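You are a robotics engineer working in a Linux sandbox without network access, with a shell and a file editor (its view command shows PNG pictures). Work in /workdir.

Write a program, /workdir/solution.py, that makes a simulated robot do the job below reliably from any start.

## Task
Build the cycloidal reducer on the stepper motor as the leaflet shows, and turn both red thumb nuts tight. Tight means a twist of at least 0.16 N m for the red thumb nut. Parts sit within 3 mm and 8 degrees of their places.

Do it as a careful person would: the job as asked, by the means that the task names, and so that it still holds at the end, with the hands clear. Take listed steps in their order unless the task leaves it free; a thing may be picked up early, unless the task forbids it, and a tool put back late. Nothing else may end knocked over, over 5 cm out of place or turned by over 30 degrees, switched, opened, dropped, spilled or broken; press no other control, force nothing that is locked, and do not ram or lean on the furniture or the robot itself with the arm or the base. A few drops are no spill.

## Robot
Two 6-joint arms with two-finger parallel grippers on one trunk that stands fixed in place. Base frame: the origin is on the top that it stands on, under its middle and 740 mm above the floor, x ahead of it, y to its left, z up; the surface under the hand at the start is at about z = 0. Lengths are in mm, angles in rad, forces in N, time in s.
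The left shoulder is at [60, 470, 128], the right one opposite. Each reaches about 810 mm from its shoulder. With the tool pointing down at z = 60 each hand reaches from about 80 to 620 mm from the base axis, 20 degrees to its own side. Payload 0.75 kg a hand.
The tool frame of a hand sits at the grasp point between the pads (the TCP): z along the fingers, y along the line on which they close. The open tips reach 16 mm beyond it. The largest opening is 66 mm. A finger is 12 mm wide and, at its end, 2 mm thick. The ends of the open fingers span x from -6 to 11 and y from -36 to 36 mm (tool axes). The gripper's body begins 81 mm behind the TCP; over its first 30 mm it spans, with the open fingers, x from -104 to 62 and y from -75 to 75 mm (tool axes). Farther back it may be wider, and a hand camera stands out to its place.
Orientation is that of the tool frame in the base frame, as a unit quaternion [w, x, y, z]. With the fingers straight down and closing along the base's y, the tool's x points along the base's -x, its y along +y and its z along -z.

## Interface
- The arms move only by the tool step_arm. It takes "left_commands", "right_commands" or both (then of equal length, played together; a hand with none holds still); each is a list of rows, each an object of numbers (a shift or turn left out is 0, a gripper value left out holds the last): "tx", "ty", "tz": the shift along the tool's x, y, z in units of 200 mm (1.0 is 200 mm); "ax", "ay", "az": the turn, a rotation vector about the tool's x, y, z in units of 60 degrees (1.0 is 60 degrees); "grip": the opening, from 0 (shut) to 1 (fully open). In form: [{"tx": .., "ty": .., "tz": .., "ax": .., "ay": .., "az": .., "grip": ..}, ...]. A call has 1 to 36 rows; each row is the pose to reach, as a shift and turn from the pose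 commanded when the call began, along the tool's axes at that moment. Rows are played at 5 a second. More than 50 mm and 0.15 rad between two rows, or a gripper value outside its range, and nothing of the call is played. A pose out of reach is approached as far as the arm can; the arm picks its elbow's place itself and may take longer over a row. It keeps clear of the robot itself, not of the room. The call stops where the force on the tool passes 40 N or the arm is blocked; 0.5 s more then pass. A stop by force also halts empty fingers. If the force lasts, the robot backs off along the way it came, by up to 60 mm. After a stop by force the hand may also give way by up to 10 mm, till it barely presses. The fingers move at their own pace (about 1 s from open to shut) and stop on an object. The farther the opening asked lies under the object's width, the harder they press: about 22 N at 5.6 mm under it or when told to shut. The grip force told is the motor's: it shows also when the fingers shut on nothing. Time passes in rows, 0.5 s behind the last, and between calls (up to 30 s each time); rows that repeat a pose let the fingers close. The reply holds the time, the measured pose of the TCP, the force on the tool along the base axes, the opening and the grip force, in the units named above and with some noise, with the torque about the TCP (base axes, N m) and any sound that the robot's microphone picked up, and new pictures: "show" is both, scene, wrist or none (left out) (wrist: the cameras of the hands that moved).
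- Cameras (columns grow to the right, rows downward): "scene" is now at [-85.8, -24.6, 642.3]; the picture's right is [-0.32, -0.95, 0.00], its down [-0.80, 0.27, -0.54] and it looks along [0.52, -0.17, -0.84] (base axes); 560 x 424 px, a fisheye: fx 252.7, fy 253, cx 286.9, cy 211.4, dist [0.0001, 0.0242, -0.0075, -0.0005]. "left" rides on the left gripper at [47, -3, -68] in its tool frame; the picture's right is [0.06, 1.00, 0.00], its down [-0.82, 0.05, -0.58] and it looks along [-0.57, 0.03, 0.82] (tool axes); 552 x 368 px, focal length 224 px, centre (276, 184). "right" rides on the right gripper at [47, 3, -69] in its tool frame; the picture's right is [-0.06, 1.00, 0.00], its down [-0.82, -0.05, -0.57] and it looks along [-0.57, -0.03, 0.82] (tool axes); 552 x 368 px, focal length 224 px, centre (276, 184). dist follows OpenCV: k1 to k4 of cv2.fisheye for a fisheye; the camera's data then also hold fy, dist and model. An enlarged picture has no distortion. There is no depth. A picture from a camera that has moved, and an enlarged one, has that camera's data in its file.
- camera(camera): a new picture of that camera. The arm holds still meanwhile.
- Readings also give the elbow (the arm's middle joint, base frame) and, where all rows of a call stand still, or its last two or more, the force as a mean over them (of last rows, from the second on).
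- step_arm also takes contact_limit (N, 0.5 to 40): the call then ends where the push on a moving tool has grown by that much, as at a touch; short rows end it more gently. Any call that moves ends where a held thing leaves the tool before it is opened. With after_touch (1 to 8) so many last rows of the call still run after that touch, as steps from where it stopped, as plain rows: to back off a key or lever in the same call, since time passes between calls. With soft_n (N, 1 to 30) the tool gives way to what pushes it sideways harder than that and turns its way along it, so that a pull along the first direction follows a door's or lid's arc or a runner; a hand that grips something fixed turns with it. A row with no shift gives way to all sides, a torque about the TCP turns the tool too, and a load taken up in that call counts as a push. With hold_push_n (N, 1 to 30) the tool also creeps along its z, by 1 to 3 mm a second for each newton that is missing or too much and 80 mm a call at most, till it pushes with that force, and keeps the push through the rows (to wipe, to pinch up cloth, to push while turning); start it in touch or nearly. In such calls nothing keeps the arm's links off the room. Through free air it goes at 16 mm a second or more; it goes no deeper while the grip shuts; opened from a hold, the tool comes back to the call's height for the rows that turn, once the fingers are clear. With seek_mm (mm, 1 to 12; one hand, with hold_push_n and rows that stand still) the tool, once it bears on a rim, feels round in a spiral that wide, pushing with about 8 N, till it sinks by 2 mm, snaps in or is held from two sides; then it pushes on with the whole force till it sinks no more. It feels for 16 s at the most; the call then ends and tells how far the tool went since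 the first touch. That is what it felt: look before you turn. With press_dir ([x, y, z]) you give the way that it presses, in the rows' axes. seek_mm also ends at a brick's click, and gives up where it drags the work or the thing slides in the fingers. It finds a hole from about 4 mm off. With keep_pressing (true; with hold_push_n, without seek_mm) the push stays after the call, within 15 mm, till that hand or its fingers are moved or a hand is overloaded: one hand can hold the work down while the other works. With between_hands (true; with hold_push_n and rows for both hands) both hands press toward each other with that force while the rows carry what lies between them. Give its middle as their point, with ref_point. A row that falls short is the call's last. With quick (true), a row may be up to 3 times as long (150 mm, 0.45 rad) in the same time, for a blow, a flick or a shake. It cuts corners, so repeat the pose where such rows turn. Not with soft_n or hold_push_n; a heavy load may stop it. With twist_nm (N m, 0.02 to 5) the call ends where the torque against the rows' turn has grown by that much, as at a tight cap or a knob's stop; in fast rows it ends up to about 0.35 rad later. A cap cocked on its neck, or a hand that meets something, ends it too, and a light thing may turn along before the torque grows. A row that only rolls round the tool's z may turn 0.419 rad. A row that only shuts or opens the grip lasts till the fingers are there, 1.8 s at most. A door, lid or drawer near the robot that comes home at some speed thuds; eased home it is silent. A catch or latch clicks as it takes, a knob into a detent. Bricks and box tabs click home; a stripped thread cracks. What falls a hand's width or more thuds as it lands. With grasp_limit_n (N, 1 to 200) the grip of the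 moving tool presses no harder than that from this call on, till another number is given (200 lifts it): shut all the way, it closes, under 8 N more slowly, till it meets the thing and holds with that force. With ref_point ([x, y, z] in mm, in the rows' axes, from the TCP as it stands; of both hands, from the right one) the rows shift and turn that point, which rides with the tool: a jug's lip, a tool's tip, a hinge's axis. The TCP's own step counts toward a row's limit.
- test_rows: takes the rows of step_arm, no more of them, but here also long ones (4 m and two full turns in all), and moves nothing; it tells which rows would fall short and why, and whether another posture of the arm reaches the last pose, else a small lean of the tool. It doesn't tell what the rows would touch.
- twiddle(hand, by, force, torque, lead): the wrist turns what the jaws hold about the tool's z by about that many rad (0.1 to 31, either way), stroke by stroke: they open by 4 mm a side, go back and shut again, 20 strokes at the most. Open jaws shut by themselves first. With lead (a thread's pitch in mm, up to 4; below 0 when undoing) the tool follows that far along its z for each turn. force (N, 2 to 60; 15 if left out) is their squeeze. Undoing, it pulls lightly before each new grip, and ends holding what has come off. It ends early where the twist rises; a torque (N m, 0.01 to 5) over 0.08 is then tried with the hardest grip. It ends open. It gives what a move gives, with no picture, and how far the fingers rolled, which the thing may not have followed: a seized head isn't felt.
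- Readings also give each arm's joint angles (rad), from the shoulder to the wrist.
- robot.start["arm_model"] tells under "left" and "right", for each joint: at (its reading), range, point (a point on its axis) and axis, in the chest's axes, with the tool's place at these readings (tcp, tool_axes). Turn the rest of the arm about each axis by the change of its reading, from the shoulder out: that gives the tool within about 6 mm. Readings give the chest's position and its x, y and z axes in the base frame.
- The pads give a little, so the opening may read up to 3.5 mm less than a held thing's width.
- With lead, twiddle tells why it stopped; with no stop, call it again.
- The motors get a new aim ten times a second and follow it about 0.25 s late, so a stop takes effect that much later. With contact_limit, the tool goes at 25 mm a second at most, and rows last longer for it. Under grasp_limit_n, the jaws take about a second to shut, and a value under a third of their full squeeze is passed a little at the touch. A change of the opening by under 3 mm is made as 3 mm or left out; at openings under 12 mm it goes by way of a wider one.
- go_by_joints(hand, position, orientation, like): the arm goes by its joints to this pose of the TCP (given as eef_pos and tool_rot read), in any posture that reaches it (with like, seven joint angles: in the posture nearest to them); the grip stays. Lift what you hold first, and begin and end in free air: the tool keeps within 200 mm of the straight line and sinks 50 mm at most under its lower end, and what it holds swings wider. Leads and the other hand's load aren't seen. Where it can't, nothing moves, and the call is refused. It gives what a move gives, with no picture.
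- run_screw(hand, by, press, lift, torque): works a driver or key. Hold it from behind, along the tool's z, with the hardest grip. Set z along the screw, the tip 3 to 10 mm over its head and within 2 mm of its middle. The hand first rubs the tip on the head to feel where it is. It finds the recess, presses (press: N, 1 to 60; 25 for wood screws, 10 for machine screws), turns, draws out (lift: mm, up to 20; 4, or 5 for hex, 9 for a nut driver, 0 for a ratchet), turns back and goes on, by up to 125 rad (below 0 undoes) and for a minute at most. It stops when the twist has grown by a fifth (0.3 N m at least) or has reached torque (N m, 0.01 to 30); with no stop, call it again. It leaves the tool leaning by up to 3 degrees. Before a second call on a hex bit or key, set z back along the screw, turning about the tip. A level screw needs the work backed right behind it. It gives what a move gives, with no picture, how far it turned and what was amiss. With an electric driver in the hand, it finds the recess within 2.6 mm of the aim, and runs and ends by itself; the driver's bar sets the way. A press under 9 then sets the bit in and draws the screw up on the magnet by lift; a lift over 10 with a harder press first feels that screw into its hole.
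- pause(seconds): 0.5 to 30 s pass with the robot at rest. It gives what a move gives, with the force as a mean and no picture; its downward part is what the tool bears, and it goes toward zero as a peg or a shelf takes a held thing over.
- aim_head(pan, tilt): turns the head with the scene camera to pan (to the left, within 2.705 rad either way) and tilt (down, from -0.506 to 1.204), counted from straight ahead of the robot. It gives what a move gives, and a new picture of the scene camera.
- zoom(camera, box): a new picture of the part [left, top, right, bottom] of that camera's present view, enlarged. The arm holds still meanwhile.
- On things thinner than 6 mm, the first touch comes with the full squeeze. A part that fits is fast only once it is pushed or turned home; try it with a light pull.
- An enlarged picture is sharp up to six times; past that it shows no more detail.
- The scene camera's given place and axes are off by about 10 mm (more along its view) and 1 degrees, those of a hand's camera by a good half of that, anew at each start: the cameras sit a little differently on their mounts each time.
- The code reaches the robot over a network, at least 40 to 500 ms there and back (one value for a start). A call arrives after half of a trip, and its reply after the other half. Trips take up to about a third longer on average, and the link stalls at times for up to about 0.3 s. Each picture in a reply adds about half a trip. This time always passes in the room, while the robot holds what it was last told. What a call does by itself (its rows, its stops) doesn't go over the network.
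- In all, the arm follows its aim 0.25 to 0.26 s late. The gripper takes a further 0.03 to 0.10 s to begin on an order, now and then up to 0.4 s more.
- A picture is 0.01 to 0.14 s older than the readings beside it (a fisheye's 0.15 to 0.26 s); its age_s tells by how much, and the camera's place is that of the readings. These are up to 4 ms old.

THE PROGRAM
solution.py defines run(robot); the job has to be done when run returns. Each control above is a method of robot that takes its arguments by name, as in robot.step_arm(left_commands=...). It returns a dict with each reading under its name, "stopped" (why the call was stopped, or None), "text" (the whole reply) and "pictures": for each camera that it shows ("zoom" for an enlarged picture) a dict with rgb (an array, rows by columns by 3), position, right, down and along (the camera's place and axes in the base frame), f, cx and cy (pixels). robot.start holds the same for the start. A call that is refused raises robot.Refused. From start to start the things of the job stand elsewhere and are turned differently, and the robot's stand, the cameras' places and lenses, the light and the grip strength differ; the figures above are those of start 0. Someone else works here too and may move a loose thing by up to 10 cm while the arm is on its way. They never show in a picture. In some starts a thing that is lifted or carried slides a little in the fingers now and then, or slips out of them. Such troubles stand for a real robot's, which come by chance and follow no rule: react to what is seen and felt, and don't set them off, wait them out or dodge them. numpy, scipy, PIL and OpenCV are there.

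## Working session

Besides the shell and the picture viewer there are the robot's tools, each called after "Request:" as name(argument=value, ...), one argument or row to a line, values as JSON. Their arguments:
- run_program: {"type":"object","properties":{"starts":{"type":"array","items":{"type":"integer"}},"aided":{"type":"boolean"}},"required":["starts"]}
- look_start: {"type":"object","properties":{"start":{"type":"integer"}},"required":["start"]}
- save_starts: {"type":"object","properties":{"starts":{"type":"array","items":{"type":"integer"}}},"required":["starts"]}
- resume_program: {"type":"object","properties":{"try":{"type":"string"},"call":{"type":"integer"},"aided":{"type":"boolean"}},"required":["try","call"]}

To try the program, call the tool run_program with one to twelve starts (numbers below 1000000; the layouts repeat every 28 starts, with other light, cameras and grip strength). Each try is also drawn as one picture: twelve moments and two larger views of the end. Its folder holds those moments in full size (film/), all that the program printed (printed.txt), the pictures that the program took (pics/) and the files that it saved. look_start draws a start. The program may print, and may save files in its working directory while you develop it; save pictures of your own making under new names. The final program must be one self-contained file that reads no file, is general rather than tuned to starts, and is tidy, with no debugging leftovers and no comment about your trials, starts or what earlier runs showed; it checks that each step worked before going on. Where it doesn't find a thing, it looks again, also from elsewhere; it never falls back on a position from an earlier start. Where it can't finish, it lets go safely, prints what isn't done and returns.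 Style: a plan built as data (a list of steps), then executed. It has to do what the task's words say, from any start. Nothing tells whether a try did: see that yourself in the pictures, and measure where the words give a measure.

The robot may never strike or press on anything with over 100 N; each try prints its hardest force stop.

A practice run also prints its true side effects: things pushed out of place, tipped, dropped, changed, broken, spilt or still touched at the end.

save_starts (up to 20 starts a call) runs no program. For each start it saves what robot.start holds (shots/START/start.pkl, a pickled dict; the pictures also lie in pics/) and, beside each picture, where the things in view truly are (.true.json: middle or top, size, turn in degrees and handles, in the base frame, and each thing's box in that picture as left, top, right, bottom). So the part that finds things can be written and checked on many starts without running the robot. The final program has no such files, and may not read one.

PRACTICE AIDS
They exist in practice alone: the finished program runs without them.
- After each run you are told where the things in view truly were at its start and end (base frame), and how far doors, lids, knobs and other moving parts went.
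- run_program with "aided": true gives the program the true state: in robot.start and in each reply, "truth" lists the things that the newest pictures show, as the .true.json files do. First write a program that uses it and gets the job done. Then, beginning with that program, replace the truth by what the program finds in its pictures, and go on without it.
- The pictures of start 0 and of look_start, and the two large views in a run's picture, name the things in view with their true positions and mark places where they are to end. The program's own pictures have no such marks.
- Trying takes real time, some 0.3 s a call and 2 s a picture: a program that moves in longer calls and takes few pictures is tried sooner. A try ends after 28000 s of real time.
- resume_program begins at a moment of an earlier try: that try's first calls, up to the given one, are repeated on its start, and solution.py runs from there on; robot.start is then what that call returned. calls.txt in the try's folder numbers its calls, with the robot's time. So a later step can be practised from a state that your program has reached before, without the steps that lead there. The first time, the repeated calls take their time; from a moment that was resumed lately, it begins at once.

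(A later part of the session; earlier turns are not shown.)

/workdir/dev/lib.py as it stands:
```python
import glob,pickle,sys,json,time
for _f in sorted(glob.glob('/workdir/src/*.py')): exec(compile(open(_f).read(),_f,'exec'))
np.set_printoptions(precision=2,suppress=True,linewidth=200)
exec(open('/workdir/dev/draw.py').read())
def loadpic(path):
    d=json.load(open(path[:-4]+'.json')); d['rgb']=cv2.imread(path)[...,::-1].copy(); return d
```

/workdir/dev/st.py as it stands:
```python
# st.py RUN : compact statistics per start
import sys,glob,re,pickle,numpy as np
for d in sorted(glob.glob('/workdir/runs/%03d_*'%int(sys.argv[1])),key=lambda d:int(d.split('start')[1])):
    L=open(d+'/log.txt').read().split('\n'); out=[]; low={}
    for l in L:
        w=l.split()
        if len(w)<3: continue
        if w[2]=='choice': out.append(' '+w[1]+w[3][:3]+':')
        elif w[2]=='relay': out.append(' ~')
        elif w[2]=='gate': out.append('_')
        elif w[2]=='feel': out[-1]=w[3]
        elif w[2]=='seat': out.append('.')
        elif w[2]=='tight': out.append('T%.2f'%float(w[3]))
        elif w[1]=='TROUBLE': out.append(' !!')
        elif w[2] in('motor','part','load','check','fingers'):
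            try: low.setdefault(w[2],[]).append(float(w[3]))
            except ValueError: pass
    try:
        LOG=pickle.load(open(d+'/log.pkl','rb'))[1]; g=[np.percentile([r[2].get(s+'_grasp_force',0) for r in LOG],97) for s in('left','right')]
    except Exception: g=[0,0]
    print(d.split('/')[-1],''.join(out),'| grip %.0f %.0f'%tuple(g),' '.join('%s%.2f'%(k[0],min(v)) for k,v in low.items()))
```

Request:
run_program(
  starts=[28,29,30,31,32,33,34,35,36,37],
  aided=true,
)

```text
start 28: the program ran to its end; ended at 1285 s after 820 calls; force stops 0; side effects: none; picture: runs/033_start28/film.png
truly, at the start (base frame, mm): roller middle [329.0, 176.0, 8.0], turned 151.0 degrees; roller middle [283.0, 72.0, 8.0], turned 23.0 degrees; roller middle [364.0, 90.0, 8.0], turned 71.0 degrees; roller middle [337.0, -112.0, 8.0], turned 73.0 degrees; roller middle [410.0, 33.0, 8.0], turned 39.0 degrees; lobed disc middle [247.0, 147.0, 10.0], turned -15.0 degrees; output flange middle [298.0, -179.0, 24.0], turned 145.0 degrees; cover middle [233.0, -335.0, 8.0], turned -25.0 degrees; red thumb nut middle [88.0, -300.0, 7.0], turned -45.0 degrees; red thumb nut middle [390.0, -154.0, 7.0], turned 1.0 degrees; leaflet middle [552.0, -62.0, 133.0], turned -85.0 degrees; brass thumb nut middle [265.0, 325.0, 7.0], turned 90.0 degrees; brass thumb nut middle [205.0, 325.0, 7.0], turned 90.0 degrees; toothed rack middle [270.0, 426.0, 16.0], turned 86.0 degrees
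truly, at the end (base frame, mm): roller middle [245.0, -47.0, 68.0], turned 52.0 degrees; roller middle [304.0, 0.0, 68.0], turned 9.0 degrees; roller middle [318.0, -30.0, 68.0], turned -11.0 degrees; roller middle [271.0, -67.0, 68.0], turned 54.0 degrees; roller middle [245.0, -13.0, 68.0], turned -66.0 degrees; roller middle [303.0, -60.0, 68.0], turned -111.0 degrees; roller middle [271.0, 7.0, 68.0], turned -52.0 degrees; lobed disc middle [283.0, -30.0, 70.0], turned 60.0 degrees; output flange middle [281.0, -30.0, 87.0], turned -120.0 degrees; cover middle [281.0, -30.0, 94.0], turned 90.0 degrees; red thumb nut middle [280.0, 26.0, 97.0], turned 70.0 degrees; red thumb nut middle [280.0, -86.0, 97.0], turned 89.0 degrees; toothed rack middle [270.0, 426.0, 16.0], turned 86.0 degrees; brass thumb nut middle [265.0, 325.0, 7.0], turned 90.0 degrees; cover plate middle [355.0, 425.0, 9.0], turned -2.0 degrees; toothed rack middle [194.0, 425.0, 16.0], turned -87.0 degrees
The reducer is built, and both nuts are tight.

start 29: the program ran to its end; ended at 1126 s after 741 calls; force stops 0; side effects: none; picture: runs/033_start29/film.png
truly, at the start (base frame, mm): roller middle [468.0, 295.0, 8.0], turned 10.0 degrees; roller middle [286.0, -74.0, 8.0], turned 99.0 degrees; roller middle [229.0, 129.0, 8.0], turned -8.0 degrees; roller middle [331.0, 264.0, 8.0], turned 102.0 degrees; roller middle [411.0, -5.0, 8.0], turned 108.0 degrees; roller middle [397.0, 61.0, 8.0], turned -86.0 degrees; lobed disc middle [207.0, 243.0, 10.0], turned 99.0 degrees; output flange middle [332.0, 113.0, 24.0], turned -22.0 degrees; cover middle [265.0, -256.0, 8.0], turned -69.0 degrees; red thumb nut middle [245.0, 59.0, 7.0], turned -25.0 degrees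; brass thumb nut middle [315.0, 375.0, 7.0], turned 90.0 degrees; brass thumb nut middle [255.0, 375.0, 7.0], turned 90.0 degrees; leaflet middle [567.0, 36.0, 133.0], turned -87.0 degrees; toothed rack middle [321.0, 475.0, 16.0], turned 86.0 degrees; cover plate middle [405.0, 475.0, 9.0], turned -2.0 degrees; toothed rack middle [245.0, 474.0, 16.0], turned -87.0 degrees
truly, at the end (base frame, mm): roller middle [322.0, -17.0, 68.0], turned 38.0 degrees; roller middle [296.0, 36.0, 68.0], turned -156.0 degrees; roller middle [353.0, 50.0, 68.0], turned 113.0 degrees; roller middle [322.0, 57.0, 68.0], turned -96.0 degrees; roller middle [368.0, 20.0, 68.0], turned 160.0 degrees; roller middle [295.0, 3.0, 68.0], turned 111.0 degrees; roller middle [353.0, -10.0, 68.0], turned -71.0 degrees; lobed disc middle [332.0, 20.0, 70.0], turned 120.0 degrees; output flange middle [330.0, 20.0, 87.0], turned -1.0 degrees; cover middle [330.0, 20.0, 94.0], turned 90.0 degrees; red thumb nut middle [330.0, -36.0, 97.0], turned -8.0 degrees; red thumb nut middle [330.0, 76.0, 97.0], turned -168.0 degrees; brass thumb nut middle [315.0, 375.0, 7.0], turned 90.0 degrees; brass thumb nut middle [255.0, 375.0, 7.0], turned 90.0 degrees; toothed rack middle [321.0, 475.0, 16.0], turned 86.0 degrees; toothed rack middle [245.0, 474.0, 16.0], turned -87.0 degrees
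The reducer is built, and both nuts are tight.

start 30: the program ran to its end; ended at 1293 s after 684 calls; force stops 0; side effects: none; picture: runs/033_start30/film.png
truly, at the start (base frame, mm): roller middle [329.0, 208.0, 8.0], turned -122.0 degrees; roller middle [376.0, 70.0, 8.0], turned 117.0 degrees; lobed disc middle [307.0, 85.0, 10.0], turned -57.0 degrees; output flange middle [178.0, 13.0, 24.0], turned 48.0 degrees; cover middle [302.0, -280.0, 8.0], turned 136.0 degrees; red thumb nut middle [286.0, -141.0, 7.0], turned 41.0 degrees; red thumb nut middle [332.0, -141.0, 7.0], turned 93.0 degrees; leaflet middle [548.0, -13.0, 133.0], turned -92.0 degrees; brass thumb nut middle [265.0, 325.0, 7.0], turned 90.0 degrees; brass thumb nut middle [205.0, 325.0, 7.0], turned 90.0 degrees; toothed rack middle [270.0, 426.0, 16.0], turned 86.0 degrees; cover plate middle [355.0, 425.0, 9.0], turned -2.0 degrees; toothed rack middle [194.0, 425.0, 16.0], turned -87.0 degrees
truly, at the end (base frame, mm): roller middle [245.0, -13.0, 68.0], turned -37.0 degrees; roller middle [304.0, -60.0, 68.0], turned 161.0 degrees; roller middle [271.0, -67.0, 68.0], turned -79.0 degrees; roller middle [246.0, -46.0, 68.0], turned 117.0 degrees; roller middle [271.0, 8.0, 68.0], turned 129.0 degrees; roller middle [304.0, 0.0, 68.0], turned -174.0 degrees; roller middle [318.0, -30.0, 68.0], turned 162.0 degrees; lobed disc middle [283.0, -30.0, 70.0], turned 60.0 degrees; output flange middle [280.0, -30.0, 87.0], turned 57.0 degrees; cover middle [280.0, -31.0, 94.0], turned 89.0 degrees; red thumb nut middle [280.0, 26.0, 97.0], turned 111.0 degrees; red thumb nut middle [280.0, -86.0, 97.0], turned 91.0 degrees; toothed rack middle [270.0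, 426.0, 16.0], turned 86.0 degrees; brass thumb nut middle [265.0, 325.0, 7.0], turned 90.0 degrees; cover plate middle [355.0, 425.0, 9.0], turned -2.0 degrees; toothed rack middle [194.0, 425.0, 16.0], turned -87.0 degrees
The reducer is built, and both nuts are tight.

start 31: the program ran to its end; ended at 1253 s after 747 calls; force stops 0; side effects: none; picture: runs/033_start31/film.png
truly, at the start (base frame, mm): roller middle [263.0, 139.0, 8.0], turned 73.0 degrees; roller middle [204.0, 84.0, 8.0], turned 112.0 degrees; roller middle [186.0, -126.0, 8.0], turned 160.0 degrees; roller middle [305.0, 136.0, 8.0], turned -35.0 degrees; roller middle [205.0, 1.0, 8.0], turned 93.0 degrees; roller middle [416.0, -82.0, 8.0], turned 89.0 degrees; lobed disc middle [392.0, 203.0, 10.0], turned -4.0 degrees; output flange middle [297.0, 199.0, 24.0], turned 5.0 degrees; cover middle [341.0, -201.0, 8.0], turned -137.0 degrees; red thumb nut middle [171.0, -196.0, 7.0], turned -149.0 degrees; red thumb nut middle [217.0, -168.0, 7.0], turned 167.0 degrees; leaflet middle [566.0, 38.0, 133.0], turned -88.0 degrees; brass thumb nut middle [265.0, 375.0, 7.0], turned 90.0 degrees; brass thumb nut middle [205.0, 375.0, 7.0], turned 90.0 degrees; toothed rack middle [271.0, 475.0, 16.0], turned 86.0 degrees; cover plate middle [355.0, 475.0, 9.0], turned -2.0 degrees
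truly, at the end (base frame, mm): roller middle [304.0, 50.0, 68.0], turned 155.0 degrees; roller middle [304.0, -10.0, 68.0], turned 68.0 degrees; roller middle [318.0, 20.0, 68.0], turned 156.0 degrees; roller middle [246.0, 3.0, 68.0], turned -94.0 degrees; roller middle [271.0, -17.0, 68.0], turned 18.0 degrees; roller middle [246.0, 36.0, 68.0], turned 150.0 degrees; roller middle [272.0, 57.0, 68.0], turned -96.0 degrees; lobed disc middle [282.0, 20.0, 70.0], turned 59.0 degrees; output flange middle [279.0, 20.0, 87.0], turned -120.0 degrees; cover middle [279.0, 19.0, 94.0], turned -90.0 degrees; red thumb nut middle [280.0, -36.0, 97.0], turned -47.0 degrees; red thumb nut middle [280.0, 76.0, 97.0], turned 151.0 degrees; brass thumb nut middle [265.0, 375.0, 7.0], turned 90.0 degrees; toothed rack middle [271.0, 475.0, 16.0], turned 86.0 degrees; brass thumb nut middle [205.0, 375.0, 7.0], turned 90.0 degrees; cover plate middle [355.0, 475.0, 9.0], turned -2.0 degrees
The reducer is built, and both nuts are tight.

start 32: the program ran to its end; ended at 1208 s after 778 calls; force stops 0; side effects: none; picture: runs/033_start32/film.png
truly, at the start (base frame, mm): roller middle [404.0, 188.0, 8.0], turned -10.0 degrees; roller middle [302.0, 143.0, 8.0], turned 109.0 degrees; roller middle [222.0, -40.0, 8.0], turned 11.0 degrees; lobed disc middle [427.0, -14.0, 10.0], turned -91.0 degrees; output flange middle [438.0, 121.0, 24.0], turned -150.0 degrees; cover middle [398.0, -158.0, 8.0], turned -90.0 degrees; red thumb nut middle [154.0, -26.0, 7.0], turned 170.0 degrees; red thumb nut middle [262.0, -25.0, 7.0], turned 38.0 degrees; brass thumb nut middle [315.0, 375.0, 7.0], turned 90.0 degrees; brass thumb nut middle [255.0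, 375.0, 7.0], turned 90.0 degrees; leaflet middle [611.0, -36.0, 133.0], turned -87.0 degrees; toothed rack middle [320.0, 476.0, 16.0], turned 86.0 degrees; toothed rack middle [244.0, 475.0, 16.0], turned -87.0 degrees; cover plate middle [405.0, 475.0, 9.0], turned -2.0 degrees
truly, at the end (base frame, mm): roller middle [322.0, 57.0, 68.0], turned -74.0 degrees; roller middle [354.0, -10.0, 68.0], turned 43.0 degrees; roller middle [295.0, 4.0, 68.0], turned -130.0 degrees; roller middle [296.0, 36.0, 68.0], turned -25.0 degrees; roller middle [368.0, 20.0, 68.0], turned 50.0 degrees; roller middle [322.0, -17.0, 68.0], turned -109.0 degrees; roller middle [354.0, 50.0, 68.0], turned -22.0 degrees; lobed disc middle [332.0, 20.0, 70.0], turned 180.0 degrees; output flange middle [330.0, 20.0, 87.0], turned -121.0 degrees; cover middle [330.0, 20.0, 94.0], turned 90.0 degrees; red thumb nut middle [330.0, -36.0, 97.0], turned -92.0 degrees; red thumb nut middle [330.0, 76.0, 97.0], turned 118.0 degrees; brass thumb nut middle [315.0, 375.0, 7.0], turned 90.0 degrees; brass thumb nut middle [255.0, 375.0, 7.0], turned 90.0 degrees; toothed rack middle [320.0, 476.0, 16.0], turned 86.0 degrees; toothed rack middle [244.0, 475.0, 16.0], turned -87.0 degrees
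The reducer is built, and both nuts are tight.

start 33: the program ran to its end; ended at 1383 s after 781 calls; force stops 0; side effects: none; picture: runs/033_start33/film.png
truly, at the start (base frame, mm): roller middle [429.0, 173.0, 8.0], turned -10.0 degrees; roller middle [300.0, 38.0, 8.0], turned -126.0 degrees; roller middle [423.0, 23.0, 8.0], turned -10.0 degrees; roller middle [402.0, 115.0, 8.0], turned -161.0 degrees; lobed disc middle [434.0, -202.0, 10.0], turned -179.0 degrees; output flange middle [68.0, -251.0, 24.0], turned -153.0 degrees; cover middle [277.0, -299.0, 8.0], turned -74.0 degrees; red thumb nut middle [342.0, 19.0, 7.0], turned -47.0 degrees; red thumb nut middle [154.0, -55.0, 7.0], turned -171.0 degrees; leaflet middle [602.0, -27.0, 133.0], turned -91.0 degrees; brass thumb nut middle [315.0, 275.0, 7.0], turned 90.0 degrees; brass thumb nut middle [255.0, 275.0, 7.0], turned 90.0 degrees; toothed rack middle [321.0, 375.0, 16.0], turned 86.0 degrees; cover plate middle [405.0, 375.0, 9.0], turned -2.0 degrees; toothed rack middle [245.0, 374.0, 16.0], turned -87.0 degrees
truly, at the end (base frame, mm): roller middle [368.0, -80.0, 68.0], turned 155.0 degrees; roller middle [296.0, -64.0, 68.0], turned -23.0 degrees; roller middle [321.0, -43.0, 68.0], turned -131.0 degrees; roller middle [321.0, -117.0, 68.0], turned 84.0 degrees; roller middle [354.0, -110.0, 68.0], turned 78.0 degrees; roller middle [296.0, -97.0, 68.0], turned -68.0 degrees; roller middle [354.0, -50.0, 68.0], turned 67.0 degrees; lobed disc middle [333.0, -80.0, 70.0], turned 120.0 degrees; output flange middle [330.0, -80.0, 87.0], turned -60.0 degrees; cover middle [331.0, -79.0, 94.0], turned -90.0 degrees; red thumb nut middle [330.0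, -136.0, 97.0], turned 134.0 degrees; red thumb nut middle [330.0, -24.0, 97.0], turned -165.0 degrees; toothed rack middle [245.0, 374.0, 16.0], turned -87.0 degrees; toothed rack middle [321.0, 375.0, 16.0], turned 86.0 degrees; cover plate middle [405.0, 375.0, 9.0], turned -2.0 degrees; brass thumb nut middle [255.0, 275.0, 7.0], turned 90.0 degrees
The reducer is built, and both nuts are tight.

start 34: the program ran to its end; ended at 1161 s after 745 calls; force stops 0; side effects: none; picture: runs/033_start34/film.png
truly, at the start (base frame, mm): roller middle [427.0, -56.0, 8.0], turned -39.0 degrees; roller middle [391.0, 91.0, 8.0], turned 125.0 degrees; roller middle [247.0, 6.0, 8.0], turned -112.0 degrees; roller middle [178.0, 134.0, 8.0], turned 117.0 degrees; roller middle [305.0, 145.0, 8.0], turned 13.0 degrees; roller middle [373.0, -83.0, 8.0], turned 105.0 degrees; lobed disc middle [401.0, 177.0, 10.0], turned 21.0 degrees; output flange middle [105.0, -37.0, 24.0], turned -16.0 degrees; cover middle [308.0, -356.0, 8.0], turned -73.0 degrees; red thumb nut middle [76.0, -206.0, 7.0], turned -127.0 degrees; red thumb nut middle [243.0, 43.0, 7.0], turned -171.0 degrees; leaflet middle [577.0, -52.0, 133.0], turned -95.0 degrees; brass thumb nut middle [255.0, 375.0, 7.0], turned 90.0 degrees; brass thumb nut middle [315.0, 375.0, 7.0], turned 90.0 degrees; toothed rack middle [320.0, 476.0, 16.0], turned 86.0 degrees
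truly, at the end (base frame, mm): roller middle [321.0, 58.0, 68.0], turned 80.0 degrees; roller middle [295.0, 36.0, 68.0], turned 37.0 degrees; roller middle [322.0, -17.0, 68.0], turned 175.0 degrees; roller middle [353.0, -10.0, 68.0], turned 172.0 degrees; roller middle [368.0, 21.0, 68.0], turned -161.0 degrees; roller middle [353.0, 50.0, 68.0], turned 91.0 degrees; roller middle [296.0, 3.0, 68.0], turned -68.0 degrees; lobed disc middle [333.0, 20.0, 70.0], turned 60.0 degrees; output flange middle [330.0, 20.0, 87.0], turned 121.0 degrees; cover middle [330.0, 19.0, 94.0], turned 89.0 degrees; red thumb nut middle [330.0, -36.0, 97.0], turned -59.0 degrees; red thumb nut middle [330.0, 76.0, 97.0], turned 1.0 degrees; brass thumb nut middle [255.0, 375.0, 7.0], turned 90.0 degrees; brass thumb nut middle [315.0, 375.0, 7.0], turned 90.0 degrees; toothed rack middle [320.0, 476.0, 16.0], turned 86.0 degrees; toothed rack middle [244.0, 475.0, 16.0], turned -87.0 degrees
The reducer is built, and both nuts are tight.

start 35: the program ran to its end; ended at 1202 s after 760 calls; force stops 0; side effects: none; picture: runs/033_start35/film.png
truly, at the start (base frame, mm): roller middle [280.0, 90.0, 8.0], turned -18.0 degrees; roller middle [305.0, 270.0, 8.0], turned -106.0 degrees; roller middle [267.0, 162.0, 8.0], turned 115.0 degrees; roller middle [408.0, -17.0, 8.0], turned 1.0 degrees; lobed disc middle [342.0, 184.0, 10.0], turned -67.0 degrees; output flange middle [227.0, -62.0, 24.0], turned 169.0 degrees; cover middle [374.0, -245.0, 8.0], turned 115.0 degrees; red thumb nut middle [62.0, -133.0, 7.0], turned 15.0 degrees; red thumb nut middle [244.0, -240.0, 7.0], turned 19.0 degrees; brass thumb nut middle [315.0, 325.0, 7.0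], turned 90.0 degrees; brass thumb nut middle [255.0, 325.0, 7.0], turned 90.0 degrees; leaflet middle [609.0, -80.0, 133.0], turned -90.0 degrees; toothed rack middle [320.0, 426.0, 16.0], turned 86.0 degrees; cover plate middle [405.0, 425.0, 9.0], turned -2.0 degrees; toothed rack middle [244.0, 425.0, 16.0], turned -87.0 degrees
truly, at the end (base frame, mm): roller middle [354.0, 0.0, 68.0], turned 68.0 degrees; roller middle [321.0, 8.0, 68.0], turned -5.0 degrees; roller middle [295.0, -13.0, 68.0], turned -33.0 degrees; roller middle [295.0, -47.0, 68.0], turned -167.0 degrees; roller middle [354.0, -60.0, 68.0], turned 44.0 degrees; roller middle [369.0, -30.0, 68.0], turned 2.0 degrees; roller middle [321.0, -67.0, 68.0], turned -86.0 degrees; lobed disc middle [333.0, -29.0, 70.0], turned 60.0 degrees; output flange middle [329.0, -30.0, 87.0], turned 120.0 degrees; cover middle [330.0, -29.0, 94.0], turned 90.0 degrees; red thumb nut middle [330.0, 26.0, 97.0], turned 55.0 degrees; red thumb nut middle [330.0, -86.0, 97.0], turned 122.0 degrees; toothed rack middle [320.0, 426.0, 16.0], turned 86.0 degrees; brass thumb nut middle [315.0, 325.0, 7.0], turned 90.0 degrees; toothed rack middle [244.0, 425.0, 16.0], turned -87.0 degrees; brass thumb nut middle [255.0, 325.0, 7.0], turned 90.0 degrees
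The reducer is built, and both nuts are tight.

start 36: the program ran to its end; ended at 1392 s after 750 calls; force stops 0; side effects: none; picture: runs/033_start36/film.png
truly, at the start (base frame, mm): roller middle [208.0, -89.0, 8.0], turned 81.0 degrees; roller middle [285.0, 217.0, 8.0], turned -3.0 degrees; roller middle [202.0, 35.0, 8.0], turned -55.0 degrees; roller middle [199.0, -1.0, 8.0], turned -45.0 degrees; roller middle [400.0, 119.0, 8.0], turned 116.0 degrees; roller middle [403.0, 162.0, 8.0], turned 10.0 degrees; lobed disc middle [187.0, 181.0, 10.0], turned -96.0 degrees; output flange middle [151.0, -155.0, 24.0], turned -62.0 degrees; cover middle [334.0, -153.0, 8.0], turned -96.0 degrees; red thumb nut middle [202.0, -249.0, 7.0], turned 113.0 degrees; red thumb nut middle [424.0, -39.0, 7.0], turned -89.0 degrees; leaflet middle [557.0, -19.0, 133.0], turned -88.0 degrees; brass thumb nut middle [265.0, 375.0, 7.0], turned 90.0 degrees; brass thumb nut middle [205.0, 375.0, 7.0], turned 90.0 degrees; toothed rack middle [271.0, 475.0, 16.0], turned 86.0 degrees; cover plate middle [355.0, 475.0, 9.0], turned -2.0 degrees
truly, at the end (base frame, mm): roller middle [271.0, -18.0, 68.0], turned 110.0 degrees; roller middle [303.0, 50.0, 68.0], turned 84.0 degrees; roller middle [272.0, 57.0, 68.0], turned 20.0 degrees; roller middle [304.0, -10.0, 68.0], turned -64.0 degrees; roller middle [246.0, 3.0, 68.0], turned 11.0 degrees; roller middle [245.0, 36.0, 68.0], turned -80.0 degrees; roller middle [318.0, 20.0, 68.0], turned 155.0 degrees; lobed disc middle [283.0, 20.0, 70.0], turned 0.0 degrees; output flange middle [280.0, 21.0, 87.0], turned 0.0 degrees; cover middle [280.0, 21.0, 94.0], turned -90.0 degrees;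 red thumb nut middle [280.0, -36.0, 97.0], turned -139.0 degrees; red thumb nut middle [280.0, 76.0, 97.0], turned 62.0 degrees; brass thumb nut middle [265.0, 375.0, 7.0], turned 90.0 degrees; toothed rack middle [271.0, 475.0, 16.0], turned 86.0 degrees; brass thumb nut middle [205.0, 375.0, 7.0], turned 90.0 degrees; cover plate middle [355.0, 475.0, 9.0], turned -2.0 degrees
The reducer is built, and both nuts are tight.

start 37: the program ran to its end; ended at 639 s after 523 calls; force stops 0; side effects: none; picture: runs/033_start37/film.png
truly, at the start (base frame, mm): roller middle [315.0, 163.0, 8.0], turned 89.0 degrees; roller middle [392.0, 150.0, 8.0], turned 25.0 degrees; roller middle [323.0, 280.0, 8.0], turned -32.0 degrees; roller middle [398.0, -7.0, 8.0], turned -94.0 degrees; lobed disc middle [181.0, -67.0, 10.0], turned 9.0 degrees; output flange middle [80.0, -216.0, 24.0], turned 2.0 degrees; cover middle [369.0, -215.0, 8.0], turned 49.0 degrees; red thumb nut middle [296.0, -326.0, 7.0], turned -19.0 degrees; red thumb nut middle [173.0, 2.0, 7.0], turned 78.0 degrees; leaflet middle [566.0, 53.0, 133.0], turned -89.0 degrees; brass thumb nut middle [265.0, 375.0, 7.0], turned 90.0 degrees; brass thumb nut middle [205.0, 375.0, 7.0], turned 90.0 degrees; toothed rack middle [271.0, 475.0, 16.0], turned 86.0 degrees; cover plate middle [355.0, 475.0, 9.0], turned -2.0 degrees; toothed rack middle [195.0, 474.0, 16.0], turned -87.0 degrees
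truly, at the end (base frame, mm): roller middle [304.0, -10.0, 68.0], turned 158.0 degrees; roller middle [246.0, 3.0, 68.0], turned 85.0 degrees; roller middle [272.0, -17.0, 68.0], turned 83.0 degrees; roller middle [304.0, 50.0, 68.0], turned 128.0 degrees; roller middle [271.0, 57.0, 68.0], turned 58.0 degrees; roller middle [319.0, 20.0, 68.0], turned -55.0 degrees; roller middle [246.0, 37.0, 68.0], turned 22.0 degrees; lobed disc middle [283.0, 20.0, 70.0], turned -60.0 degrees; output flange middle [280.0, 21.0, 87.0], turned 59.0 degrees; cover middle [280.0, 21.0, 94.0], turned 89.0 degrees; red thumb nut middle [280.0, -36.0, 103.0], turned -160.0 degrees; red thumb nut middle [280.0, 76.0, 103.0], turned -98.0 degrees; brass thumb nut middle [265.0, 375.0, 7.0], turned 90.0 degrees; toothed rack middle [271.0, 475.0, 16.0], turned 86.0 degrees; cover plate middle [355.0, 475.0, 9.0], turned -2.0 degrees; brass thumb nut middle [205.0, 375.0, 7.0], turned 90.0 degrees
Not done: start both red thumb nuts on the studs.
Not done: turn both red thumb nuts tight.
```

```bash
cd /workdir; python3 dev/st.py 33; grep TROUBLE runs/033*/log.txt | cut -c6-; grep -v '^[0-9]* ok[0-9]*; *$' /tmp/sim2.txt | sed 's/[0-9]* ok[0-9]*; //g' | cut -c1-300; tail -c 50 /tmp/sim2.txt
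```

```text
033_start28  rrol:0. rrol:0. lrol:0. lrol:0. lrol:0. rrol:0. rrol:0. llob:00_. rout:00. ~ rcov:000. rred:0. ~ rred:0. rtur:T0.26 ltur:T0.24 | grip 23 23 m0.59 f0.97 p0.65 l0.69 c0.68
033_start29  lrol:0. lrol:0. lrol:0. rrol:0. rrol:0. lrol:0. ~ rrol:0. llob:010. lout:00. ~ lcov:000. rred:0. ~ lred:0. ltur:T0.27 rtur:T0.26 | grip 33 33 m0.73 f0.98 p0.69 l0.71 c0.73
033_start30  rrol:1. lrol:0. lrol:0. lrol:1. lrol:0. lrol:0. rrol:0. llob:00_. lout:00. rcov:023. rred:0.0. ~ rred:0. rtur:T0.31 ltur:T0.27 | grip 33 33 m0.69 f1.00 p0.73 l0.36 c0.71
033_start31  lrol:0. rrol:1. rrol:1. lrol:0. lrol:0. lrol:0. ~ lrol:0. llob:02_. lout:00. rcov:101. rred:1. ~ lred:1. ltur:T0.26 rtur:T0.26 | grip 32 32 m0.68 f0.98 p0.60 l0.71 c0.71
033_start32  lrol:0. lrol:0. lrol:0. lrol:1. lrol:0. rrol:0. ~ rrol:2. ~ llob:000. lout:00. ~ lcov:001. rred:0. ~ lred: !! lred: !! lred: !! lred: !! lred:0. ltur:T0.25 rtur:T0.28 | grip 33 33 m0.70 f1.00 p0.63 l0.73 c0.75
033_start33  rrol:0. rrol:0. rrol:0. rrol:0. ~ rrol:0. ~ rrol:0. ~ rrol:1. rlob:01_. ~ rout:00. rcov:010. rred:0. ~ rred:0. rtur:T0.24 rtur:T0.27 | grip 16 29 m0.73 f0.98 p0.65 l0.74 c0.77
033_start34  lrol:0. lrol: !! lrol:0. lrol:0. rrol:1. rrol:0. lrol:1. rrol:0. llob:000. ~ lout:00. ~ lcov:020. rred:0. ~ lred:0. ltur:T0.29 rtur:T0.28 | grip 28 28 m0.71 f0.98 p0.24 l0.75 c0.73
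033_start35  lrol:0. rrol:1. lrol:0. lrol:1. rrol:1. rrol:0. ~ rrol:0. ~ rlob:100. rout:00. rcov:031. rred:0. ~ lred:0. rtur:T0.28 ltur:T0.26 | grip 33 33 m0.67 f0.97 p0.58 l0.71 c0.62
033_start36  lrol:0. lrol:0. lrol:0. lrol:0. lrol:1. rrol:0. lrol:1. llob:000. rout:00. rcov:000. rred:0. ~ !! ~ lred:0. ltur:T0.26 rtur:T0.26 | grip 22 22 m0.71 f0.99 p0.69 l0.71 c0.63
033_start37  lrol:0. lrol:0. rrol:0. rrol:0. lrol: !! lrol:0. lrol:0. lrol:0. rlob: !! rlob:010.01_. ~ rout:00. rcov:020. rred:0. lred:0._. !! ~ !! ~ !! ~ !! ~ !! ~ !! ~ !! | grip 22 22 m0.68 f1.00 p0.08 l0.73 c0.70
033_start32/log.txt:[448] TROUBLE the left arm refused to move: row 4 steps farther than a row can; nothing moved
033_start32/log.txt:[451] TROUBLE the left arm refused to move: row 4 steps farther than a row can; nothing moved
033_start32/log.txt:[454] TROUBLE the left arm refused to move: row 4 steps farther than a row can; nothing moved
033_start32/log.txt:[457] TROUBLE the left arm refused to move: row 4 steps farther than a row can; nothing moved
033_start34/log.txt:[61] TROUBLE the roller is not where it was
033_start36/log.txt:[354] TROUBLE the right arm refused to move: row 1 steps farther than a row can; nothing moved
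033_start37/log.txt:[161] TROUBLE the left arm was held up on its way
033_start37/log.txt:[265] TROUBLE the right arm was held up on its way
033_start37/log.txt:[478] TROUBLE the left arm was held up on its way
033_start37/log.txt:[486] TROUBLE the red thumb nut is not where it was
033_start37/log.txt:[493] TROUBLE the red thumb nut is not where it was
033_start37/log.txt:[500] TROUBLE the red thumb nut is not where it was
033_start37/log.txt:[507] TROUBLE the red thumb nut is not where it was
033_start37/log.txt:[514] TROUBLE the red thumb nut is not where it was
033_start37/log.txt:[521] TROUBLE the red thumb nut is not where it was

ok7; 639 ok3; 640 ok3; 641 ok6; 642 ok5; 643 ok5; 
```

```bash
cd /workdir; cat dev/calls.py; grep -B7 -A2 'held up' runs/033_start37/log.txt | cut -c1-260
```

```text
# calls.py FOLDER first last side : joints, commands and readings of calls
import sys,pickle,numpy as np
np.set_printoptions(precision=3,suppress=True,linewidth=220)
exec(open('/workdir/dev/lib.py').read())
np.set_printoptions(precision=3,suppress=True,linewidth=220)
F,L=pickle.load(open('/workdir/runs/%s/log.pkl'%sys.argv[1],'rb')); s=sys.argv[4]
for n in range(int(sys.argv[2]),int(sys.argv[3])+1):
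    name,kw,r=L[n]
    if s+'_eef_pos' not in r: print(n,name); continue
    rows=kw.get(s+'_commands',[])
    print(n,name[:4],len(rows),'t%.1f'%r['t'],np.array(r[s+'_joint angles'])[JOINTS],r[s+'_eef_pos'],'F',r[s+'_force'],'M',r[s+'_wrist_torque'],'gap',r[s+'_finger_gap'])
    if len(sys.argv)>5:
        for w in rows: print('     ',np.array([w[k] for k in('tx','ty','tz')])*200,np.array([w[k] for k in('ax','ay','az')])*np.pi/3,round(w['grip']*66,1))
[151] l part 0.66 151 f1341 d [ 0.13  0.07 -0.21] [ 0.74 -0.33  0.  ] sd [0.02 0.07 0.16] 
[154] l part 0.86 195 f223 d [ 0.46 -1.45 -2.62] [ 0.13  0.02 -0.  ] sd [0.06 0.29 0.53] 
[155] l part 0.73 165 f1341 d [0.   0.48 0.68] [0.24 0.03 0.02] sd [0.02 0.06 0.11] 
[157] l grasp [ 1.7  -0.   22.46] F [-0.7 -2.9  4. ] gap 11.8
[160] l load 0.80 108 f1326 d [-0.03 -0.55 -1.18] [ 1.52 -0.06 -0.  ] sd [0.02 0.05 0.08] in-hand [ 1.15 -0.03 23.63] axis [-1.64 -0.01] 
[161] step_arm STOPPED: stopped in row 10 (left hand): the held thing left the tool; the commanded pose is now the measured one
[161] step_arm TEXT heard: thud | stopped in row 10 (left hand): the held thing left the tool; the commanded pose is now the measured one
[161] TROUBLE the left arm was held up on its way
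[168] parts rol(386,125) rol(302,160) rol(183,85) red(161,0) lob(165,-68) out(65,-216) red(283,-328) cov(354,-216)
[168] world cov(369,-215,8/0) lob(181,-67,10/0) out(80,-216,24/0) red(173,2,7/0) red(296,-326,7/0) rol(195,88,8/0) rol(246,37,68/0) rol(271,57,68/0) rol(304,50,68/0) rol(315,163,8/0) rol(319,20,68/0) rol(399,129,8/180)
--
[255] r part 0.93 403 f223 d [ 3.19  0.83 -0.82] [-0.07  0.16 39.21] sd [0.07 0.06 0.16] T:l9/0
[256] r part 0.87 374 f632 d [ 0.14  0.09 -0.24] [-0.15  0.14 -0.  ] sd [0.03 0.02 0.07] T:l9/0
[258] r part 0.94 378 f223 d [ 0.67  0.03 -0.49] [-0.08  0.1   0.06] sd [0.06 0.05 0.12] T:l9/0
[259] r part 0.84 336 f559 d [ 0.17  0.1  -0.38] [-0.13  0.1   0.02] sd [0.03 0.02 0.06] T:l9/0
[264] r grasp [ 2.4  -0.04 29.36] F [-1.5 -4.1  1.4] gap 23.2
[265] step_arm STOPPED: stopped in row 3 (right hand): the held thing left the tool; the commanded pose is now the measured one
[265] step_arm TEXT stopped in row 3 (right hand): the held thing left the tool; the commanded pose is now the measured one
[265] TROUBLE the right arm was held up on its way
[272] parts red(161,0) lob(170,-64) out(65,-216) red(283,-328) cov(354,-216)
[272] world cov(369,-215,8/0) lob(185,-63,10/0) out(80,-216,24/0) red(173,2,7/0) red(296,-326,7/0) rol(246,3,68/180) rol(246,37,68/0) rol(271,57,68/0) rol(272,-17,68/0) rol(304,-10,68/0) rol(304,50,68/0) rol(319,20,68/0)
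--
[476] l load 0.89 159 f223 d [ 0.06  0.1  -3.95] [-0.15 -0.31 -0.  ] sd [0.16 0.17 0.27] in-hand [ 2.44  0.03 28.51] axis [ 0.49 -0.91] 
[476] l gate [-0.96 -0.97 -3.3 ] [-0.94 -0.39 -0.33] F [  3.   -2.7 -18.3] gap 20.1
[477] l motor 0.72 110 f223 d [-0.04 -0.05  0.01] [-0.08  0.01  0.05] sd [0.09 0.08 0.24] T:l-60/0 T:o59/0
[477] l load 0.88 160 f223 d [-0.03 -0.03 -0.32] [ 0.02 -0.43 -0.  ] sd [0.16 0.17 0.28] in-hand [ 2.39  0.03 28.83] axis [ 0.17 -1.2 ] 
[477] l seat [-0.95 -1.   -2.02] F [  3.   -2.7 -18.3] gap 20.1
[478] step_arm STOPPED: stopped in row 2 (left hand): the held thing left the tool; the commanded pose is now the measured one
[478] step_arm TEXT stopped in row 2 (left hand): the held thing left the tool; the commanded pose is now the measured one
[478] TROUBLE the left arm was held up on its way
[484] parts red(332,89)
[484] world cov(280,21,94/0) lob(283,20,70/0) out(280,21,87/0) red(280,-36,103/0) red(280,76,103/0) rol(246,3,68/180) rol(246,37,68/0) rol(271,57,68/0) rol(272,-17,68/0) rol(304,-10,68/0) rol(304,50,68/0) rol(319,20,68/0)
```

```bash
cd /workdir && sed -n '/^\[455\]/,/^\[494\]/p' runs/033_start37/log.txt | cut -c1-200; python3 dev/calls.py 033_start37 470 482 left; python3 dev/t23.py 33
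```

```text
470 step 2 t554.0 [ 1.054  0.367  1.433 -0.017  1.372  2.073] [284.9, 80.9, 119.2] F [-3.2, 6.7, -17.1] M [-0.06, -0.1, -0.02] gap 20.5
471 camera
472 step 2 t555.3 [ 1.054  0.358  1.443 -0.017  1.358  2.073] [284.8, 81.0, 119.6] F [7.4, -10.5, -6.5] M [0.09, 0.06, -0.09] gap 20.1
473 step 2 t556.3 [ 1.056  0.358  1.443 -0.021  1.36   2.079] [285.0, 81.3, 120.2] F [-0.5, 2.1, -16.3] M [-0.12, -0.1, -0.05] gap 20.1
474 step 2 t557.2 [ 1.056  0.358  1.442 -0.021  1.361  2.07 ] [285.1, 81.3, 120.5] F [1.8, -1.2, -15.7] M [-0.02, -0.08, 0.06] gap 20.1
475 step 2 t558.2 [ 1.056  0.356  1.436 -0.021  1.368  2.07 ] [285.0, 81.3, 122.9] F [3.0, -2.7, -18.3] M [0.01, -0.19, -0.04] gap 20.1
476 camera
477 camera
478 step 2 t560.3 [ 1.058  0.314  1.398 -0.019  1.408  2.08 ] [284.3, 79.3, 153.3] F [-1.7, 5.5, -1.2] M [-0.08, -0.07, 0.0] gap 0.0
479 go_b 0 t561.1 [ 1.058  0.314  1.396 -0.016  1.408  2.086] [284.2, 78.6, 153.7] F [-0.1, 0.4, -4.2] M [0.0, -0.11, -0.09] gap 0.0
480 step 2 t562.6 [ 1.058  0.314  1.395 -0.014  1.408  2.086] [283.8, 78.1, 154.2] F [1.6, -3.6, 1.3] M [0.09, -0.02, 0.02] gap 8.0
481 step 15 t566.3 [ 0.251 -0.353  1.777 -0.019  1.723  0.234] [301.1, 411.9, 274.5] F [4.9, -2.6, 2.9] M [-0.05, -0.05, 0.04] gap 8.0
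482 camera
033_start28 [307] cov slide [-0.8 -0.1  6.2] [-0.3  0.5] 0.85
033_start28 [327] cov slide [ 0.5 -0.   4.3] [-2.8  0.3] 0.90
033_start28 [380] red slide [ 0.5 -0.  -1.7] [0.2 0.3] 0.91
033_start30 [346] red slide [-4.7 -0.5 -0.9] [ 2.1 -0.8] 0.90
033_start31 [406] red slide [-0.1  0.   2.2] [-0.7  0.4] 0.90
033_start37 [297] lob slide [0.3 0.  5.3] [-1.6  0. ] 0.88
033_start37 [405] cov slide [ 0.5 -0.   3.8] [-0.4  0.1] 0.89
033_start37 [471] red slide [ 0.6 -0.1  4.2] [-0.3  0.6] 0.94
033_start37 [476] red slide [0.1 0.  3.9] [-0.1 -0.3] 0.89
rol 78 partz -0.2+-0.9 loaddz 0.3+-0.5 fit 0.14 0.31 res 0.53 z 18.7..25.9 x 0.4..4.5
lob 12 partz -0.8+-0.8 loaddz 0.2+-0.4 fit 0.03 0.22 res 0.38 z 27.6..29.7 x 0.2..3.6
out 13 partz -0.6+-0.8 loaddz 0.0+-0.5 fit -0.15 -0.08 res 0.53 z 46.6..51.9 x -7.5..3.9
cov 14 partz 0.4+-1.0 loaddz -0.1+-0.3 fit -0.00 -0.12 res 0.26 z 20.9..27.7 x 0.0..12.5
red 29 partz -0.8+-0.7 loaddz 0.3+-0.6 fit 0.22 0.50 res 0.56 z 18.3..21.6 x 0.3..4.1
```

```bash
cd /workdir && awk -F'[][]' '$2>=452 && $2<=494' runs/033_start37/log.txt | cut -c1-200;  python3 dev/calls.py 033_start37 459 470 left; ls runs/033_start37/pics | tail -50 | tr '\n' ' '
```

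```text
[452] l part 0.97 223 f223 d [-1.48 -0.54 -1.97] [ 0.04 -0.    0.  ] sd [0.14 0.14 0.35] 
[452] l part 0.97 223 f223 d [-0.64 -0.68 -1.97] [ 0.04 -0.    0.  ] sd [0.13 0.14 0.35] 
[456] l part 0.94 216 f223 d [-0.54  0.49 -0.25] [0.   0.04 0.  ] sd [0.13 0.12 0.26] 
[456] l part 0.94 216 f223 d [-0.65 -0.64 -1.6 ] [0.   0.04 0.  ] sd [0.13 0.12 0.26] 
[460] l grasp [ 3.9  -0.01 20.51] F [-1.7  9.8  1.1] gap 20.9
[462] l load 0.90 162 f223 d [-1.14 -1.03  0.61] [-0.75  0.27  0.  ] sd [0.17 0.17 0.25] in-hand [ 2.36 -0.08 19.9 ] axis [ 0.69 -0.22] 
[465] l motor 0.71 133 f223 d [-0.22  0.35  0.06] [-0.01 -0.06  0.02] sd [0.09 0.08 0.26] T:l-60/0 T:o59/0
[465] l load 0.94 166 f223 d [-0.07 -0.14 -0.24] [-0.11 -0.15  0.  ] sd [0.18 0.17 0.26] in-hand [ 2.21 -0.03 20.14] axis [ 0.67 -0.4 ] 
[467] l motor 0.78 134 f223 d [-0.06  0.19  0.3 ] [-0.05  0.06  0.07] sd [0.09 0.08 0.22] T:l-60/0 T:o59/0
[467] l load 0.93 167 f223 d [ 0.07 -0.03  0.03] [-0.37 -0.4   0.  ] sd [0.18 0.17 0.25] in-hand [ 2.24  0.05 20.11] axis [ 0.65 -0.94] 
[467] l gate [-0.5  -0.55  4.11] [-0.46 -0.47 -0.41] F [ 0.9 -1.6  2.8] gap 20.9
[468] l feel 0 [ 0.86  0.66 -3.11] F [-0.7  2.4  4.6] gap 20.1
[469] l motor 0.76 119 f223 d [0.38 0.05 0.14] [0.03 0.05 0.01] sd [0.08 0.07 0.2 ] T:l-60/0 T:o59/0
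[469] l load 0.85 152 f223 d [-0.36 -0.38 -0.31] [-0.35  0.05 -0.  ] sd [0.18 0.18 0.26] in-hand [ 1.71  0.07 20.41] axis [ 0.94 -1.15] 
[469] l seat [-0.94 -1.11 -1.95] F [-0.7  2.4  4.6] gap 20.1
[471] l motor 0.73 124 f223 d [-0.18  0.42 -0.15] [0.11 0.13 0.01] sd [0.09 0.08 0.21] T:l-60/0 T:o59/0
[471] l load 0.94 161 f223 d [ 0.41  0.61 -4.14] [ 0.63  0.16 -0.  ] sd [0.17 0.17 0.27] in-hand [ 2.36  0.01 24.57] axis [ 0.6  -0.59] 
[476] l motor 0.71 118 f223 d [-0.07 -0.05  0.21] [-0.05 -0.01  0.06] sd [0.09 0.08 0.22] T:l-60/0 T:o59/0
[476] l load 0.89 159 f223 d [ 0.06  0.1  -3.95] [-0.15 -0.31 -0.  ] sd [0.16 0.17 0.27] in-hand [ 2.44  0.03 28.51] axis [ 0.49 -0.91] 
[476] l gate [-0.96 -0.97 -3.3 ] [-0.94 -0.39 -0.33] F [  3.   -2.7 -18.3] gap 20.1
[477] l motor 0.72 110 f223 d [-0.04 -0.05  0.01] [-0.08  0.01  0.05] sd [0.09 0.08 0.24] T:l-60/0 T:o59/0
[477] l load 0.88 160 f223 d [-0.03 -0.03 -0.32] [ 0.02 -0.43 -0.  ] sd [0.16 0.17 0.28] in-hand [ 2.39  0.03 28.83] axis [ 0.17 -1.2 ] 
[477] l seat [-0.95 -1.   -2.02] F [  3.   -2.7 -18.3] gap 20.1
[478] step_arm STOPPED: stopped in row 2 (left hand): the held thing left the tool; the commanded pose is now the measured one
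[478] step_arm TEXT stopped in row 2 (left hand): the held thing left the tool; the commanded pose is now the measured one
[478] TROUBLE the left arm was held up on its way
[484] parts red(332,89)
[484] world cov(280,21,94/0) lob(283,20,70/0) out(280,21,87/0) red(280,-36,103/0) red(280,76,103/0) rol(246,3,68/180) rol(246,37,68/0) rol(271,57,68/0) rol(272,-17,68/0) rol(304,-10,68/0) rol(304,50,6
[484] CHECKPOINT 11
[484] l relay red thumb nut [332.81  89.42] -2.3562 0.15 [384.   0.] F [ 4.9 -2.6  2.9] gap 8.0
[486] l part 0.10 23 f223 d [ -0.29 -11.75   0.14] [0. 0. 0.] sd [1.26 1.54 2.4 ] 
[486] TROUBLE the red thumb nut is not where it was
[491] parts red(332,89)
[491] world cov(280,21,94/0) lob(283,20,70/0) out(280,21,87/0) red(280,-36,103/0) red(280,76,103/0) rol(246,3,68/180) rol(246,37,68/0) rol(271,57,68/0) rol(272,-17,68/0) rol(304,-10,68/0) rol(304,50,6
[491] CHECKPOINT 11
[491] l relay red thumb nut [332.86  89.43] -2.3562 0.15 [384.   0.] F [ 5.8 -1.1  3.6] gap 36.1
[493] l part 0.12 26 f223 d [-7.46 -1.18 -0.83] [ 0. -0. -0.] sd [0.94 0.77 1.65] 
[493] TROUBLE the red thumb nut is not where it was
459 step 2 t538.1 [ 1.342  0.583  1.428 -0.023  1.15  -1.038] [173.5, 1.0, 18.3] F [-1.8, 8.7, 1.1] M [0.1, -0.06, 0.05] gap 36.5
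460 step 2 t539.5 [ 1.344  0.583  1.426 -0.024  1.15  -1.038] [173.2, 0.5, 18.3] F [-1.7, 9.8, 1.1] M [0.0, 0.07, 0.05] gap 20.9
461 step 3 t540.6 [ 1.342  0.552  1.403 -0.023  1.203 -1.044] [173.2, 0.8, 40.4] F [0.5, -0.7, -3.7] M [-0.05, -0.11, 0.08] gap 20.9
462 camera
463 step 24 t546.2 [ 1.159  0.38   1.302 -0.017  1.473  0.955] [248.4, 47.6, 151.9] F [4.5, -11.0, 2.1] M [0.04, 0.11, -0.04] gap 20.9
464 step 15 t549.8 [ 1.054  0.344  1.422 -0.012  1.388  2.065] [284.1, 80.9, 132.4] F [0.1, -2.1, 3.1] M [0.1, 0.01, -0.01] gap 20.9
465 camera
466 step 2 t551.1 [ 1.054  0.351  1.447 -0.014  1.353  2.065] [284.5, 80.5, 122.0] F [0.9, -1.6, 2.8] M [0.07, 0.11, -0.07] gap 20.9
467 camera
468 step 4 t552.8 [ 1.054  0.365  1.45  -0.016  1.346  2.073] [284.4, 80.5, 115.0] F [-0.7, 2.4, 4.6] M [-0.17, -0.06, -0.06] gap 20.1
469 camera
470 step 2 t554.0 [ 1.054  0.367  1.433 -0.017  1.372  2.073] [284.9, 80.9, 119.2] F [-3.2, 6.7, -17.1] M [-0.06, -0.1, -0.02] gap 20.5
519_left.json 519_left.png 524_scene.json 524_scene.png 525_zoom.json 525_zoom.png 526_zoom.json 526_zoom.png 528_left.json 528_left.png 531_scene.json 531_scene.png 532_zoom.json 532_zoom.png 533_zoom.json 533_zoom.png 535_left.json 535_left.png 538_scene.json 538_scene.png 539_zoom.json 539_zoom.png 540_zoom.json 540_zoom.png 542_left.json 542_left.png 545_scene.json 545_scene.png 546_zoom.json 546_zoom.png 547_zoom.json 547_zoom.png 549_left.json 549_left.png 552_scene.json 552_scene.png 553_zoom.json 553_zoom.png 554_zoom.json 554_zoom.png 556_left.json 556_left.png 559_scene.json 559_scene.png 560_zoom.json 560_zoom.png 561_zoom.json 561_zoom.png 563_left.json 563_left.png 
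```

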